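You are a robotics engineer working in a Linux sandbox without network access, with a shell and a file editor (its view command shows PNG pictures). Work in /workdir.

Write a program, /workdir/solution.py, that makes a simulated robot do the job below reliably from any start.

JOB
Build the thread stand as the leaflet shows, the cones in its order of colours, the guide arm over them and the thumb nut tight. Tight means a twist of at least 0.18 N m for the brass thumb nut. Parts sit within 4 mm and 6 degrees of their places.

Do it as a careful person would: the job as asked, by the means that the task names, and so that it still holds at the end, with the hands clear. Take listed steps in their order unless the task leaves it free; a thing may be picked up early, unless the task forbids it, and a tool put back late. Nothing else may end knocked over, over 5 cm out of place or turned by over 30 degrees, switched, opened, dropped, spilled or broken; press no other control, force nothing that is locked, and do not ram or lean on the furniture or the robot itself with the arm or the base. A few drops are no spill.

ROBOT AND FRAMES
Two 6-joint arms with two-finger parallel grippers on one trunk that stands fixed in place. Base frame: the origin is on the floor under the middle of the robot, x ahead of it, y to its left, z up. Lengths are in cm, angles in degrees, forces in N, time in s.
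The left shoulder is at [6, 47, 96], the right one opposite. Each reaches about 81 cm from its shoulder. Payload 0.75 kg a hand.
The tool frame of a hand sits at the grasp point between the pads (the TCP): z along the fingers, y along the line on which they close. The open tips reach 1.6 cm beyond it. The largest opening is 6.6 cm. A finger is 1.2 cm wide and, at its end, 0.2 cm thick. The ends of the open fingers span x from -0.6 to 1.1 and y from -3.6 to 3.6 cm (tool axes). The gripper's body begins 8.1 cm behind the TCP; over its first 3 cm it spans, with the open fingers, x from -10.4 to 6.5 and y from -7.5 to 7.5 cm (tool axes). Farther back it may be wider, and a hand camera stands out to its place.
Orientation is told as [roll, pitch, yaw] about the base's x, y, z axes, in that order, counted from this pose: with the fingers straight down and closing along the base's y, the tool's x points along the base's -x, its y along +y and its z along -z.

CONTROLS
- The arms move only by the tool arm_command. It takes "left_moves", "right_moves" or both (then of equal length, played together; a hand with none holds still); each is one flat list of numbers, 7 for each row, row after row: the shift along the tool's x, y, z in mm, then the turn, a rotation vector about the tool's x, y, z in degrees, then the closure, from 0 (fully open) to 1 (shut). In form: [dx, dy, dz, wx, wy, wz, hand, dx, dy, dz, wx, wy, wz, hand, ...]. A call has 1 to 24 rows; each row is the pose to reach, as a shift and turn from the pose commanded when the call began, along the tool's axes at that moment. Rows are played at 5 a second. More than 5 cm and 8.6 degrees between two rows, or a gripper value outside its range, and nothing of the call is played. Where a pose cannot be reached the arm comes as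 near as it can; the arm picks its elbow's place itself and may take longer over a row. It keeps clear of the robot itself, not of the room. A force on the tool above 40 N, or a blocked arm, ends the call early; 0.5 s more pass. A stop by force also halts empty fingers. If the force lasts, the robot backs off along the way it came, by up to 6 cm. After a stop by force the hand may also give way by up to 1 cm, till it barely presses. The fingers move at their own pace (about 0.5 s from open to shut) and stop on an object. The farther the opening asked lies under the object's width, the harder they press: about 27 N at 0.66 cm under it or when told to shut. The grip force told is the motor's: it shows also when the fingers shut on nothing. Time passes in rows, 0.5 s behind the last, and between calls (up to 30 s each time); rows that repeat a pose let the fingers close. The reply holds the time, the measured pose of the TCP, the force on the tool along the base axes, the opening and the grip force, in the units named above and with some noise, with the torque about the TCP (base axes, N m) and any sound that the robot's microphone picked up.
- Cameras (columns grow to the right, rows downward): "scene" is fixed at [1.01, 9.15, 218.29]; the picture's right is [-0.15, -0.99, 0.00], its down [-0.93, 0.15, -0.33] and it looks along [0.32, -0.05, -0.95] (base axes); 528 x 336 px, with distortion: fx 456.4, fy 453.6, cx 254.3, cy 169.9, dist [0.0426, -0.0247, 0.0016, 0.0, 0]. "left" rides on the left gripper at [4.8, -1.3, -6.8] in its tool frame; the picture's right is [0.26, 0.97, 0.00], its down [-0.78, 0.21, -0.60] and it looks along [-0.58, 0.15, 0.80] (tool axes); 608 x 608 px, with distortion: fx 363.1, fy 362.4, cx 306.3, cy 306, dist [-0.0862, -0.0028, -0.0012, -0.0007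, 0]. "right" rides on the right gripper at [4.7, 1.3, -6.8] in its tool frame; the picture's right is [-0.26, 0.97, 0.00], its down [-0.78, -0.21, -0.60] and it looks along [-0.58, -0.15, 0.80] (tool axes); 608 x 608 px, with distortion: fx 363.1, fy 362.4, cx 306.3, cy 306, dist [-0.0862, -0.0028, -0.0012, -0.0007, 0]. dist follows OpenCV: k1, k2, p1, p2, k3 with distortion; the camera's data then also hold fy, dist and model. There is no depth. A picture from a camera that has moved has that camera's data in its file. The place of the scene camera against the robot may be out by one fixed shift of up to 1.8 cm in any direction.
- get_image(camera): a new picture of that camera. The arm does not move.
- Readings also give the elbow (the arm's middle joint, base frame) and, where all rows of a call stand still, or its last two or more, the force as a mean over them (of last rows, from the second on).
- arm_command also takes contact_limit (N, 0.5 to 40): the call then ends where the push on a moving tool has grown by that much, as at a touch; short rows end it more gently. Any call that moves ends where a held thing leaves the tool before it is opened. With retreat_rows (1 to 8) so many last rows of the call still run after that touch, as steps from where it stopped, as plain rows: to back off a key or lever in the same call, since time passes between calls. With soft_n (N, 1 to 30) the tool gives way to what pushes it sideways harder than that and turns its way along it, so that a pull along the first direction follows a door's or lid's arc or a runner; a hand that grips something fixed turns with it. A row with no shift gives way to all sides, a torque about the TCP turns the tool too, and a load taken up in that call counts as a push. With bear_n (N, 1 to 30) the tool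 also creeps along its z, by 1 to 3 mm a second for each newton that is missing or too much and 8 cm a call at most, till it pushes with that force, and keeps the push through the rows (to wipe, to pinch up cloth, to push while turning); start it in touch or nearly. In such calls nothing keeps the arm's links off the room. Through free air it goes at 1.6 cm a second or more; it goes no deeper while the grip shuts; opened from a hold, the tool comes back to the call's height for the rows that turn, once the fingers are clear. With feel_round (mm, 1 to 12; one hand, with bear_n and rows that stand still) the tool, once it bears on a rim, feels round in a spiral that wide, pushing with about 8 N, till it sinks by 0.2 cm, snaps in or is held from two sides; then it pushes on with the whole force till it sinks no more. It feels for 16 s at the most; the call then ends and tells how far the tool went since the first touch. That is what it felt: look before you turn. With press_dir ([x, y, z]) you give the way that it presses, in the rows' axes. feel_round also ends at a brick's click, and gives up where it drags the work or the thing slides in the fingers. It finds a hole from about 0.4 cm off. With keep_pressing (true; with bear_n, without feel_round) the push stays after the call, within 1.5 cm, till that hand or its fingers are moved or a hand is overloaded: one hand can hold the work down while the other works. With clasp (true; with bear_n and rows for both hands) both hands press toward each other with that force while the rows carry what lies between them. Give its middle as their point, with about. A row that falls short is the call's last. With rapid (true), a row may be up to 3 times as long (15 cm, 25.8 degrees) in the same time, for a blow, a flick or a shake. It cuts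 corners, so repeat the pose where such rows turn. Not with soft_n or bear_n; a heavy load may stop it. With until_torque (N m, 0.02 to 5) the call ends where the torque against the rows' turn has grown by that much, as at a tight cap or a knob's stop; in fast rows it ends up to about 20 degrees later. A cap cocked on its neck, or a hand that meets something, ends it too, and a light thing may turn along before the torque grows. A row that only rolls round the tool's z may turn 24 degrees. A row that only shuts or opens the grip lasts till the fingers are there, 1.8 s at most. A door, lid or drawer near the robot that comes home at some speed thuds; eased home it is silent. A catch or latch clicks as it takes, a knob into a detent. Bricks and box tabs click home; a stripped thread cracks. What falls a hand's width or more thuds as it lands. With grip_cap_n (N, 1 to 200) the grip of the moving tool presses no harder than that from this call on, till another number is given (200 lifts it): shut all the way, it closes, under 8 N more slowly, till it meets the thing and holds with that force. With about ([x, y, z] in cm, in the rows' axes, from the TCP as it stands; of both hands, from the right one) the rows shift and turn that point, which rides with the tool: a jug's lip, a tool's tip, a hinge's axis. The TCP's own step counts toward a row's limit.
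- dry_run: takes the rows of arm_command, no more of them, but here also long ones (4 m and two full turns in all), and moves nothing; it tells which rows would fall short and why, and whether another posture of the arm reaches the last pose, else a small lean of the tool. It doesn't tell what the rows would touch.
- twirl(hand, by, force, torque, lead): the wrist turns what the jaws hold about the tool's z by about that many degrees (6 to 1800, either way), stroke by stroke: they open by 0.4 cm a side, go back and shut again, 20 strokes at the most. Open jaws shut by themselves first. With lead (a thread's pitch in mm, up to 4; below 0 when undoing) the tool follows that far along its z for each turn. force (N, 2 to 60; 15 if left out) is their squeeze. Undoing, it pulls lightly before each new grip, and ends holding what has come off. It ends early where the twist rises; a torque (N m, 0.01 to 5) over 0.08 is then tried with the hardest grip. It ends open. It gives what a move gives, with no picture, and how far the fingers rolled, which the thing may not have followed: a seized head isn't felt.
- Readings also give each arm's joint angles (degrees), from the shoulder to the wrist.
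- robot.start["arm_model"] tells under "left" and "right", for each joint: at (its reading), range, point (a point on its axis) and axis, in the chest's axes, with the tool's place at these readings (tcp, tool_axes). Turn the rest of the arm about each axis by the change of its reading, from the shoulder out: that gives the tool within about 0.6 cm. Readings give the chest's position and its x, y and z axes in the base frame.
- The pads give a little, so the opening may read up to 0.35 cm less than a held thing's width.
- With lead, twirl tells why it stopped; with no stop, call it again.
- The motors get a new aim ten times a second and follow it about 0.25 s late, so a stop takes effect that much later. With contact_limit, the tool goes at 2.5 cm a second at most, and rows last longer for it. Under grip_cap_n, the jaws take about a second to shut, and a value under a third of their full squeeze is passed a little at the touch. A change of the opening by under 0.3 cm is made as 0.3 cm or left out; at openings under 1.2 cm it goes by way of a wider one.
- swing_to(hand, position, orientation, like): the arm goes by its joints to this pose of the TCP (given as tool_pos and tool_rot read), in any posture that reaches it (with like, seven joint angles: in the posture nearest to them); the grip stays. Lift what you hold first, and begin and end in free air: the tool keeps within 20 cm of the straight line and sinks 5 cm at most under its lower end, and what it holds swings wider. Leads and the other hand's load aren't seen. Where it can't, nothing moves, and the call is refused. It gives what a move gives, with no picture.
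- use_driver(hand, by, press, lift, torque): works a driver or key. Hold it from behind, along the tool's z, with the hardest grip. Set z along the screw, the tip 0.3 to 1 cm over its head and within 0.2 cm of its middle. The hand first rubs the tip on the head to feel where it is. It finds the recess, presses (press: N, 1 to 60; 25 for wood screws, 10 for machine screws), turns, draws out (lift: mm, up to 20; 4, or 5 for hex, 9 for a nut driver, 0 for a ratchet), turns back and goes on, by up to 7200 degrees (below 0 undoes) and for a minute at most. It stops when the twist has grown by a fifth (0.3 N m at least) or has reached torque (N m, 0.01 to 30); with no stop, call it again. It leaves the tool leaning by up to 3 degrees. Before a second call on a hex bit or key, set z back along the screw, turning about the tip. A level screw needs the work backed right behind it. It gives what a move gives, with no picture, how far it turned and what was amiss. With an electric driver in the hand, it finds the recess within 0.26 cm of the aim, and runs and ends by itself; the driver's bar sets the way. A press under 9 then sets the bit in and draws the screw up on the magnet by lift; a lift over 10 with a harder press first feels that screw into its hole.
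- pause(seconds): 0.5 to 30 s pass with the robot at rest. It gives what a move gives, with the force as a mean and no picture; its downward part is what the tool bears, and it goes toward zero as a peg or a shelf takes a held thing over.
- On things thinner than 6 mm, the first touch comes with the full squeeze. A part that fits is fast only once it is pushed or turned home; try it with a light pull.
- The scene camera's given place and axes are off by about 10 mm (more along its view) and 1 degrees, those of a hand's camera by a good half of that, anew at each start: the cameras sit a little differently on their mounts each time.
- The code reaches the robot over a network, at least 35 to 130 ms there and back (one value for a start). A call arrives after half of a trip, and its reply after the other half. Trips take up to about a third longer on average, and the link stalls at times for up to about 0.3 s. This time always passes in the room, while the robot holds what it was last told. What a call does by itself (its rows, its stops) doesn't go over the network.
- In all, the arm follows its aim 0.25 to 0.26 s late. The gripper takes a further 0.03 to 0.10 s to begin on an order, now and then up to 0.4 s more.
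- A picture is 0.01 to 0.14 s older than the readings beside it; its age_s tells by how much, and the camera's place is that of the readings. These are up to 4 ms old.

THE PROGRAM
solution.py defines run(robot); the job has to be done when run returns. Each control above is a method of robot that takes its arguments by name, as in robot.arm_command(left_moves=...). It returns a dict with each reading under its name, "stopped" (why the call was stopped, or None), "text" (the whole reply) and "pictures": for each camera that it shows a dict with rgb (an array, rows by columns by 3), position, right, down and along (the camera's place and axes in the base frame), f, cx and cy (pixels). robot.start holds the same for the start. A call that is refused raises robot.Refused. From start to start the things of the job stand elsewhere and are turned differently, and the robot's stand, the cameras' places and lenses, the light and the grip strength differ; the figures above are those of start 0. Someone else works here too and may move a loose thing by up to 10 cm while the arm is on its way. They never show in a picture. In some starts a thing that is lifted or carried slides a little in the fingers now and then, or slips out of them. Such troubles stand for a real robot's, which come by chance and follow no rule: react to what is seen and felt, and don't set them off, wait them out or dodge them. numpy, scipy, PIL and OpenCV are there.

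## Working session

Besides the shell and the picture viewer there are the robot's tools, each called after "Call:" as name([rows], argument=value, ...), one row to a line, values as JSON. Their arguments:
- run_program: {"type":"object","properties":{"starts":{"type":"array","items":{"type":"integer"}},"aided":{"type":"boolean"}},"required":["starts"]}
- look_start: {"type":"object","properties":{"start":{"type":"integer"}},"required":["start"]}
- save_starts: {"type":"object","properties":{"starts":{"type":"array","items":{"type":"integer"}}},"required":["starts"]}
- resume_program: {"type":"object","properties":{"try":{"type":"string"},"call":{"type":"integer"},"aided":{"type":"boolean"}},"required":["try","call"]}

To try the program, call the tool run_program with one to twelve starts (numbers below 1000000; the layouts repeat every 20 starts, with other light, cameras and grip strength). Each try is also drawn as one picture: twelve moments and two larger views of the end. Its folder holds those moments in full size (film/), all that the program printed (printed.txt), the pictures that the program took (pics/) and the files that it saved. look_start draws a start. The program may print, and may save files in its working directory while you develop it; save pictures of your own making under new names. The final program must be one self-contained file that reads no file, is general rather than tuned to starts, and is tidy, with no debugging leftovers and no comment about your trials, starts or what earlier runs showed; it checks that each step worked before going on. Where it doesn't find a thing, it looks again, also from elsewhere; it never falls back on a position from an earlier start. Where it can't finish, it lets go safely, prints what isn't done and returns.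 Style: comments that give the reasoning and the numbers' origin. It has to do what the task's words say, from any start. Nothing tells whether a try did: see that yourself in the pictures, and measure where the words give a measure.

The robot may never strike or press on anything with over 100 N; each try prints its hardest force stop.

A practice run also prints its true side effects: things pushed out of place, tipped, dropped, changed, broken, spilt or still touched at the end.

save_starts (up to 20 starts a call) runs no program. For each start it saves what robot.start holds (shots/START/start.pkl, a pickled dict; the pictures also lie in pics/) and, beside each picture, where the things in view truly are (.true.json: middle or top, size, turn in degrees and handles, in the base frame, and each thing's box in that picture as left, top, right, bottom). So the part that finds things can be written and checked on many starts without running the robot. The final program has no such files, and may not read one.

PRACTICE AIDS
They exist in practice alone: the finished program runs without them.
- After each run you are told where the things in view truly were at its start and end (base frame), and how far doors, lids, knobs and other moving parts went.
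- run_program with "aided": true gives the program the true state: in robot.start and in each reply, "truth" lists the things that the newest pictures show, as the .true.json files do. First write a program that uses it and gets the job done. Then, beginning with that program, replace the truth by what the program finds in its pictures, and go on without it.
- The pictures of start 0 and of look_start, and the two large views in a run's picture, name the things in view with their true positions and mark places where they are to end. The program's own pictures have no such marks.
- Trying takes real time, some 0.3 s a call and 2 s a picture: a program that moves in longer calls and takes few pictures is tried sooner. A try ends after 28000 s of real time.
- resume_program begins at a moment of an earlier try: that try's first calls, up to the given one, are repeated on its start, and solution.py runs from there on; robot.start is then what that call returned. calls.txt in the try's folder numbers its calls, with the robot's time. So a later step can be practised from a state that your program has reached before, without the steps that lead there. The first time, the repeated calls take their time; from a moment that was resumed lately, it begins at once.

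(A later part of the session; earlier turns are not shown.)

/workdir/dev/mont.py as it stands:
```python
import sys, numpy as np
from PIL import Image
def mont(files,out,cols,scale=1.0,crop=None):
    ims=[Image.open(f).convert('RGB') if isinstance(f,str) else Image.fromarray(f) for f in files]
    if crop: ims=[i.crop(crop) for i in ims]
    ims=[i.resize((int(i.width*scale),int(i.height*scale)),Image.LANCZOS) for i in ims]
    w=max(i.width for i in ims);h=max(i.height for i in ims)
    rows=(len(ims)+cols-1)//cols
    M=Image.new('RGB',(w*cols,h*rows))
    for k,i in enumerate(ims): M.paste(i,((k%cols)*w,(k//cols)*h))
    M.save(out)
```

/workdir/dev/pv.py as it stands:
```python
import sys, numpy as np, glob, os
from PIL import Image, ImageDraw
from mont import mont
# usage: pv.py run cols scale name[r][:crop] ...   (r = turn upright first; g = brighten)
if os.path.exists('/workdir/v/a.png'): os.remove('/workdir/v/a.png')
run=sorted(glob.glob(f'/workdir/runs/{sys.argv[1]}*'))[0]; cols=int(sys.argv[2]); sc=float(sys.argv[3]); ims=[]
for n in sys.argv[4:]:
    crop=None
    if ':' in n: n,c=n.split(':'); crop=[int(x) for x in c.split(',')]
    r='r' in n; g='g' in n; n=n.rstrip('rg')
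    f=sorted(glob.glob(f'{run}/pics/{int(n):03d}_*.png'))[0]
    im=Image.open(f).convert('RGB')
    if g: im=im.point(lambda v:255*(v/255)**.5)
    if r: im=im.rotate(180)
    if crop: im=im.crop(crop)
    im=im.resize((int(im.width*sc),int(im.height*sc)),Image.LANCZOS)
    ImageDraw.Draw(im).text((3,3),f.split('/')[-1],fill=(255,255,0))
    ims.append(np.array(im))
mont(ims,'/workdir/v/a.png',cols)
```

Call:
run_program(starts=[23,26,32,33,35,37], aided=true)

```text
start 23: the program ran to its end; ended at 45 s after 42 calls; force stops 0; side effects: none; picture: runs/006_start23/film.png
truly, at the start (base frame, cm): spindle middle [60.0, -20.0, 79.3], turned -90.0 degrees; cone dish middle [37.1, 10.9, 74.8], turned 164.0 degrees; tapered sleeve middle [46.4, 5.0, 75.6], turned -175.0 degrees; overlock cone middle [54.6, 36.5, 79.0], turned -105.0 degrees; spindle middle [60.0, -24.5, 79.3], turned -90.0 degrees; cone dish middle [43.6, 20.8, 74.8], turned 179.0 degrees; tapered sleeve middle [38.1, 0.0, 75.6], turned -109.0 degrees; overlock cone middle [76.9, 24.5, 79.0], turned 128.0 degrees; spindle middle [60.0, -29.0, 79.3], turned -90.0 degrees; cone dish middle [66.5, 20.4, 74.8], turned -73.0 degrees; tapered sleeve middle [46.2, -4.0, 75.6], turned 45.0 degrees; overlock cone middle [41.5, 30.8, 79.0], turned 89.0 degrees; square mast middle [60.0, -34.5, 85.6], turned -90.0 degrees; thread guide arm middle [48.4, -34.2, 74.9], turned -73.0 degrees; brass thumb nut middle [51.1, 17.7, 74.7], turned -170.0 degrees; thread stand leaflet middle [75.1, -6.3, 87.3], turned -90.0 degrees
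truly, at the end (base frame, cm): spindle middle [60.0, -20.0, 79.3], turned -90.0 degrees; cone dish middle [37.1, 10.9, 74.8], turned 164.0 degrees; tapered sleeve middle [46.4, 5.0, 75.6], turned -175.0 degrees; overlock cone middle [54.6, 36.5, 79.0], turned -105.0 degrees; spindle middle [60.0, -24.5, 79.3], turned -90.0 degrees; cone dish middle [43.6, 20.8, 74.8], turned 179.0 degrees; tapered sleeve middle [38.1, 0.0, 75.6], turned -109.0 degrees; overlock cone middle [76.9, 24.5, 79.0], turned 128.0 degrees; spindle middle [60.0, -29.0, 79.3], turned -90.0 degrees; cone dish middle [66.5, 20.4, 74.8], turned -73.0 degrees; tapered sleeve middle [46.2, -4.0, 75.6], turned 45.0 degrees; overlock cone middle [41.5, 30.8, 79.0], turned 89.0 degrees; square mast middle [60.0, -34.5, 85.6], turned -90.0 degrees; thread guide arm middle [48.4, -34.2, 74.9], turned -73.0 degrees; brass thumb nut middle [51.1, 17.7, 74.7], turned -170.0 degrees

start 26: the program ran to its end; ended at 44 s after 42 calls; force stops 0; side effects: none; picture: runs/006_start26/film.png
truly, at the start (base frame, cm): spindle middle [55.0, -15.0, 79.3], turned -90.0 degrees; cone dish middle [35.4, 23.9, 74.8], turned -97.0 degrees; tapered sleeve middle [35.3, -7.1, 75.6], turned -22.0 degrees; overlock cone middle [51.1, 35.6, 79.0], turned 16.0 degrees; spindle middle [55.0, -19.5, 79.3], turned -90.0 degrees; cone dish middle [49.5, 26.1, 74.8], turned -88.0 degrees; tapered sleeve middle [37.2, -0.2, 75.6], turned -96.0 degrees; overlock cone middle [70.3, 32.5, 79.0], turned -118.0 degrees; spindle middle [55.0, -24.0, 79.3], turned -90.0 degrees; cone dish middle [35.7, 14.4, 74.8], turned -179.0 degrees; tapered sleeve middle [49.2, -28.7, 75.6], turned -34.0 degrees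; overlock cone middle [40.3, 36.2, 79.0], turned 156.0 degrees; square mast middle [55.0, -29.5, 85.6], turned -90.0 degrees; thread guide arm middle [69.1, -31.5, 74.9], turned 94.0 degrees; brass thumb nut middle [43.0, -37.1, 74.7], turned 25.0 degrees; thread stand leaflet middle [69.3, 4.6, 87.3], turned -89.0 degrees
truly, at the end (base frame, cm): spindle middle [55.0, -15.0, 79.3], turned -90.0 degrees; cone dish middle [35.4, 23.9, 74.8], turned -97.0 degrees; tapered sleeve middle [35.3, -7.1, 75.6], turned -22.0 degrees; overlock cone middle [51.1, 35.6, 79.0], turned 16.0 degrees; spindle middle [55.0, -19.5, 79.3], turned -90.0 degrees; cone dish middle [49.5, 26.1, 74.8], turned -88.0 degrees; tapered sleeve middle [37.2, -0.2, 75.6], turned -96.0 degrees; overlock cone middle [70.3, 32.5, 79.0], turned -118.0 degrees; spindle middle [55.0, -24.0, 79.3], turned -90.0 degrees; cone dish middle [35.7, 14.4, 74.8], turned -179.0 degrees; tapered sleeve middle [49.2, -28.7, 75.6], turned -34.0 degrees; overlock cone middle [40.3, 36.2, 79.0], turned 156.0 degrees; square mast middle [55.0, -29.5, 85.6], turned -90.0 degrees; thread guide arm middle [69.1, -31.5, 74.9], turned 94.0 degrees; brass thumb nut middle [43.0, -37.1, 74.7], turned 25.0 degrees

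start 32: the program ran to its end; ended at 48 s after 42 calls; force stops 0; side effects: none; picture: runs/006_start32/film.png
truly, at the start (base frame, cm): spindle middle [55.0, -20.0, 79.3], turned -90.0 degrees; cone dish middle [37.3, 20.0, 74.8], turned 33.0 degrees; tapered sleeve middle [41.0, -10.6, 75.6], turned -104.0 degrees; overlock cone middle [58.7, 30.8, 79.0], turned -77.0 degrees; spindle middle [55.0, -24.5, 79.3], turned -90.0 degrees; cone dish middle [46.2, 20.8, 74.8], turned -93.0 degrees; tapered sleeve middle [32.7, -1.8, 75.6], turned -14.0 degrees; overlock cone middle [39.9, 8.9, 79.0], turned -177.0 degrees; spindle middle [55.0, -29.0, 79.3], turned -90.0 degrees; cone dish middle [55.4, 22.7, 74.8], turned -96.0 degrees; tapered sleeve middle [63.5, -23.1, 75.6], turned -122.0 degrees; overlock cone middle [35.8, 30.1, 79.0], turned -96.0 degrees; square mast middle [55.0, -34.5, 85.6], turned -90.0 degrees; thread guide arm middle [37.3, -25.8, 74.9], turned -100.0 degrees; brass thumb nut middle [42.1, -1.8, 74.7], turned -6.0 degrees; thread stand leaflet middle [69.7, 4.0, 87.3], turned -90.0 degrees
truly, at the end (base frame, cm): spindle middle [55.0, -20.0, 79.3], turned -90.0 degrees; cone dish middle [37.3, 20.0, 74.8], turned 33.0 degrees; tapered sleeve middle [41.0, -10.6, 75.6], turned -104.0 degrees; overlock cone middle [58.7, 30.8, 79.0], turned -77.0 degrees; spindle middle [55.0, -24.5, 79.3], turned -90.0 degrees; cone dish middle [46.2, 20.8, 74.8], turned -93.0 degrees; tapered sleeve middle [32.7, -1.8, 75.6], turned -14.0 degrees; overlock cone middle [39.9, 8.9, 79.0], turned -177.0 degrees; spindle middle [55.0, -29.0, 79.3], turned -90.0 degrees; cone dish middle [55.4, 22.7, 74.8], turned -96.0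 degrees; tapered sleeve middle [63.5, -23.1, 75.6], turned -122.0 degrees; overlock cone middle [35.8, 30.1, 79.0], turned -96.0 degrees; square mast middle [55.0, -34.5, 85.6], turned -90.0 degrees; thread guide arm middle [37.3, -25.8, 74.9], turned -100.0 degrees; brass thumb nut middle [42.1, -1.8, 74.7], turned -6.0 degrees

start 33: the program ran to its end; ended at 46 s after 42 calls; force stops 0; side effects: none; picture: runs/006_start33/film.png
truly, at the start (base frame, cm): spindle middle [50.0, -20.0, 79.3], turned -90.0 degrees; cone dish middle [32.3, 18.9, 74.8], turned -110.0 degrees; tapered sleeve middle [33.2, -10.7, 75.6], turned -5.0 degrees; overlock cone middle [45.8, 29.9, 79.0], turned -46.0 degrees; spindle middle [50.0, -24.5, 79.3], turned -90.0 degrees; cone dish middle [42.4, 19.2, 74.8], turned -98.0 degrees; tapered sleeve middle [51.2, -15.7, 75.6], turned -65.0 degrees; overlock cone middle [55.1, 30.9, 79.0], turned -98.0 degrees; spindle middle [50.0, -29.0, 79.3], turned -90.0 degrees; cone dish middle [50.7, 18.9, 74.8], turned -87.0 degrees; tapered sleeve middle [56.6, -23.9, 75.6], turned -29.0 degrees; overlock cone middle [32.6, 29.3, 79.0], turned 144.0 degrees; square mast middle [50.0, -34.5, 85.6], turned -90.0 degrees; thread guide arm middle [34.6, -27.4, 74.9], turned 72.0 degrees; brass thumb nut middle [31.4, -1.7, 74.7], turned 148.0 degrees; thread stand leaflet middle [64.7, 4.0, 87.3], turned -90.0 degrees
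truly, at the end (base frame, cm): spindle middle [50.0, -20.0, 79.3], turned -90.0 degrees; tapered sleeve middle [33.2, -10.7, 75.6], turned -5.0 degrees; overlock cone middle [45.8, 29.9, 79.0], turned -46.0 degrees; spindle middle [50.0, -24.5, 79.3], turned -90.0 degrees; cone dish middle [42.4, 19.2, 74.8], turned -98.0 degrees; tapered sleeve middle [51.2, -15.7, 75.6], turned -65.0 degrees; overlock cone middle [55.1, 30.9, 79.0], turned -98.0 degrees; spindle middle [50.0, -29.0, 79.3], turned -90.0 degrees; cone dish middle [50.7, 18.9, 74.8], turned -87.0 degrees; tapered sleeve middle [56.6, -23.9, 75.6], turned -29.0 degrees; overlock cone middle [32.6, 29.3, 79.0], turned 144.0 degrees; thread guide arm middle [34.6, -27.4, 74.9], turned 72.0 degrees

start 35: the program ran to its end; ended at 46 s after 42 calls; force stops 0; side effects: none; picture: runs/006_start35/film.png
truly, at the start (base frame, cm): spindle middle [55.0, -30.0, 79.3], turned -90.0 degrees; cone dish middle [35.1, 11.4, 74.8], turned -86.0 degrees; tapered sleeve middle [47.4, 20.2, 75.6], turned 80.0 degrees; overlock cone middle [68.7, 25.0, 79.0], turned 49.0 degrees; spindle middle [55.0, -34.5, 79.3], turned -90.0 degrees; cone dish middle [47.4, 12.6, 74.8], turned -103.0 degrees; tapered sleeve middle [39.9, 0.0, 75.6], turned -153.0 degrees; overlock cone middle [59.6, 21.8, 79.0], turned -87.0 degrees; spindle middle [55.0, -39.0, 79.3], turned -90.0 degrees; cone dish middle [55.6, 14.1, 74.8], turned -92.0 degrees; tapered sleeve middle [38.8, -14.4, 75.6], turned 178.0 degrees; overlock cone middle [37.1, 20.2, 79.0], turned -153.0 degrees; square mast middle [55.0, -44.5, 85.6], turned -90.0 degrees; thread guide arm middle [45.5, -40.4, 74.9], turned -85.0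 degrees; brass thumb nut middle [35.6, -29.5, 74.7], turned 99.0 degrees; thread stand leaflet middle [69.7, -6.0, 87.3], turned -90.0 degrees
truly, at the end (base frame, cm): spindle middle [55.0, -30.0, 79.3], turned -90.0 degrees; cone dish middle [35.1, 11.4, 74.8], turned -86.0 degrees; tapered sleeve middle [47.4, 20.2, 75.6], turned 80.0 degrees; overlock cone middle [68.7, 25.0, 79.0], turned 49.0 degrees; spindle middle [55.0, -34.5, 79.3], turned -90.0 degrees; cone dish middle [47.4, 12.6, 74.8], turned -103.0 degrees; tapered sleeve middle [39.9, 0.0, 75.6], turned -153.0 degrees; overlock cone middle [59.6, 21.8, 79.0], turned -87.0 degrees; spindle middle [55.0, -39.0, 79.3], turned -90.0 degrees; cone dish middle [55.6, 14.1, 74.8], turned -92.0 degrees; tapered sleeve middle [38.8, -14.4, 75.6], turned 178.0 degrees; overlock cone middle [37.1, 20.2, 79.0], turned -153.0 degrees; square mast middle [55.0, -44.5, 85.6], turned -90.0 degrees; thread guide arm middle [45.5, -40.4, 74.9], turned -85.0 degrees; brass thumb nut middle [35.6, -29.5, 74.7], turned 99.0 degrees

start 37: the program ran to its end; ended at 48 s after 42 calls; force stops 0; side effects: none; picture: runs/006_start37/film.png
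truly, at the start (base frame, cm): spindle middle [50.0, -20.0, 79.3], turned -90.0 degrees; cone dish middle [32.8, 25.0, 74.8], turned -97.0 degrees; tapered sleeve middle [34.6, -14.3, 75.6], turned -94.0 degrees; overlock cone middle [37.4, 12.3, 79.0], turned -94.0 degrees; spindle middle [50.0, -24.5, 79.3], turned -90.0 degrees; cone dish middle [42.2, 30.0, 74.8], turned 177.0 degrees; tapered sleeve middle [31.4, 2.8, 75.6], turned -52.0 degrees; overlock cone middle [66.5, 31.0, 79.0], turned -145.0 degrees; spindle middle [50.0, -29.0, 79.3], turned -90.0 degrees; cone dish middle [52.9, 30.9, 74.8], turned 93.0 degrees; tapered sleeve middle [30.2, 9.9, 75.6], turned -34.0 degrees; overlock cone middle [48.3, 20.7, 79.0], turned 111.0 degrees; square mast middle [50.0, -34.5, 85.6], turned -90.0 degrees; thread guide arm middle [36.6, -25.5, 74.9], turned 179.0 degrees; brass thumb nut middle [33.2, -8.5, 74.7], turned -24.0 degrees; thread stand leaflet middle [64.4, 2.3, 87.3], turned -92.0 degrees
truly, at the end (base frame, cm): spindle middle [50.0, -20.0, 79.3], turned -90.0 degrees; cone dish middle [32.8, 25.0, 74.8], turned -97.0 degrees; tapered sleeve middle [34.6, -14.3, 75.6], turned -94.0 degrees; overlock cone middle [37.4, 12.3, 79.0], turned -94.0 degrees; spindle middle [50.0, -24.5, 79.3], turned -90.0 degrees; cone dish middle [42.2, 30.0, 74.8], turned 177.0 degrees; tapered sleeve middle [31.4, 2.8, 75.6], turned -52.0 degrees; overlock cone middle [66.5, 31.0, 79.0], turned -145.0 degrees; spindle middle [50.0, -29.0, 79.3], turned -90.0 degrees; cone dish middle [52.9, 30.9, 74.8], turned 93.0 degrees; tapered sleeve middle [30.2, 9.9, 75.6], turned -34.0 degrees; overlock cone middle [48.3, 20.7, 79.0], turned 111.0 degrees; square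 mast middle [50.0, -34.5, 85.6], turned -90.0 degrees; thread guide arm middle [36.6, -25.5, 74.9], turned 179.0 degrees; brass thumb nut middle [33.2, -8.5, 74.7], turned -24.0 degrees
```

```bash
cd /workdir/dev && python pv.py 006_start33 4 0.55 $(ls ../runs/006_start33/pics/*.png | xargs -n1 basename | cut -c1-3 | grep -v 000 | sed 's/$/r/') ; ls ../runs/006_start33/pics/*.png | xargs -n1 basename | tr '\n' ' '; python t9.py trg | tail -4
```

```text
000_left.png 000_right.png 000_scene.png 008_left.png 012_left.png 015_left.png 019_left.png 022_left.png 026_left.png 031_right.png 034_right.png 038_right.png 041_right.png 045_right.png 048_right.png start7 left 15 raw [-0.4  -0.68 -0.24  1.53 -1.76  0.53] [0.33 0.15 0.2  1.23 1.06 1.03]
   trg 15 [0.04 0.04 0.04 0.08 0.08 0.06] [1.2, -0.8, 0.8, -3.9, -0.8, 3.3, 0.1, 0.1, -0.1, 0.2, 0.1, -0.1, 0.0, -0.2, -0.4, 0.4, -0.2, -0.3, -0.0, 0.8, 0.4]
start7 right 20 raw [-0.8  -0.27  0.99  1.82  0.04 -0.89] [0.7  0.3  0.44 0.76 0.92 0.95]
   trg 20 [0.08 0.06 0.05 0.08 0.11 0.06] [-0.2, 0.1, -0.2, 0.5, -2.0, 0.6, -0.2, 0.0, -1.2, 0.1, 0.3, 0.2, -0.0, 0.1, -0.0, -0.0, -0.5, -0.1, 0.3, 0.2, 0.4]
```

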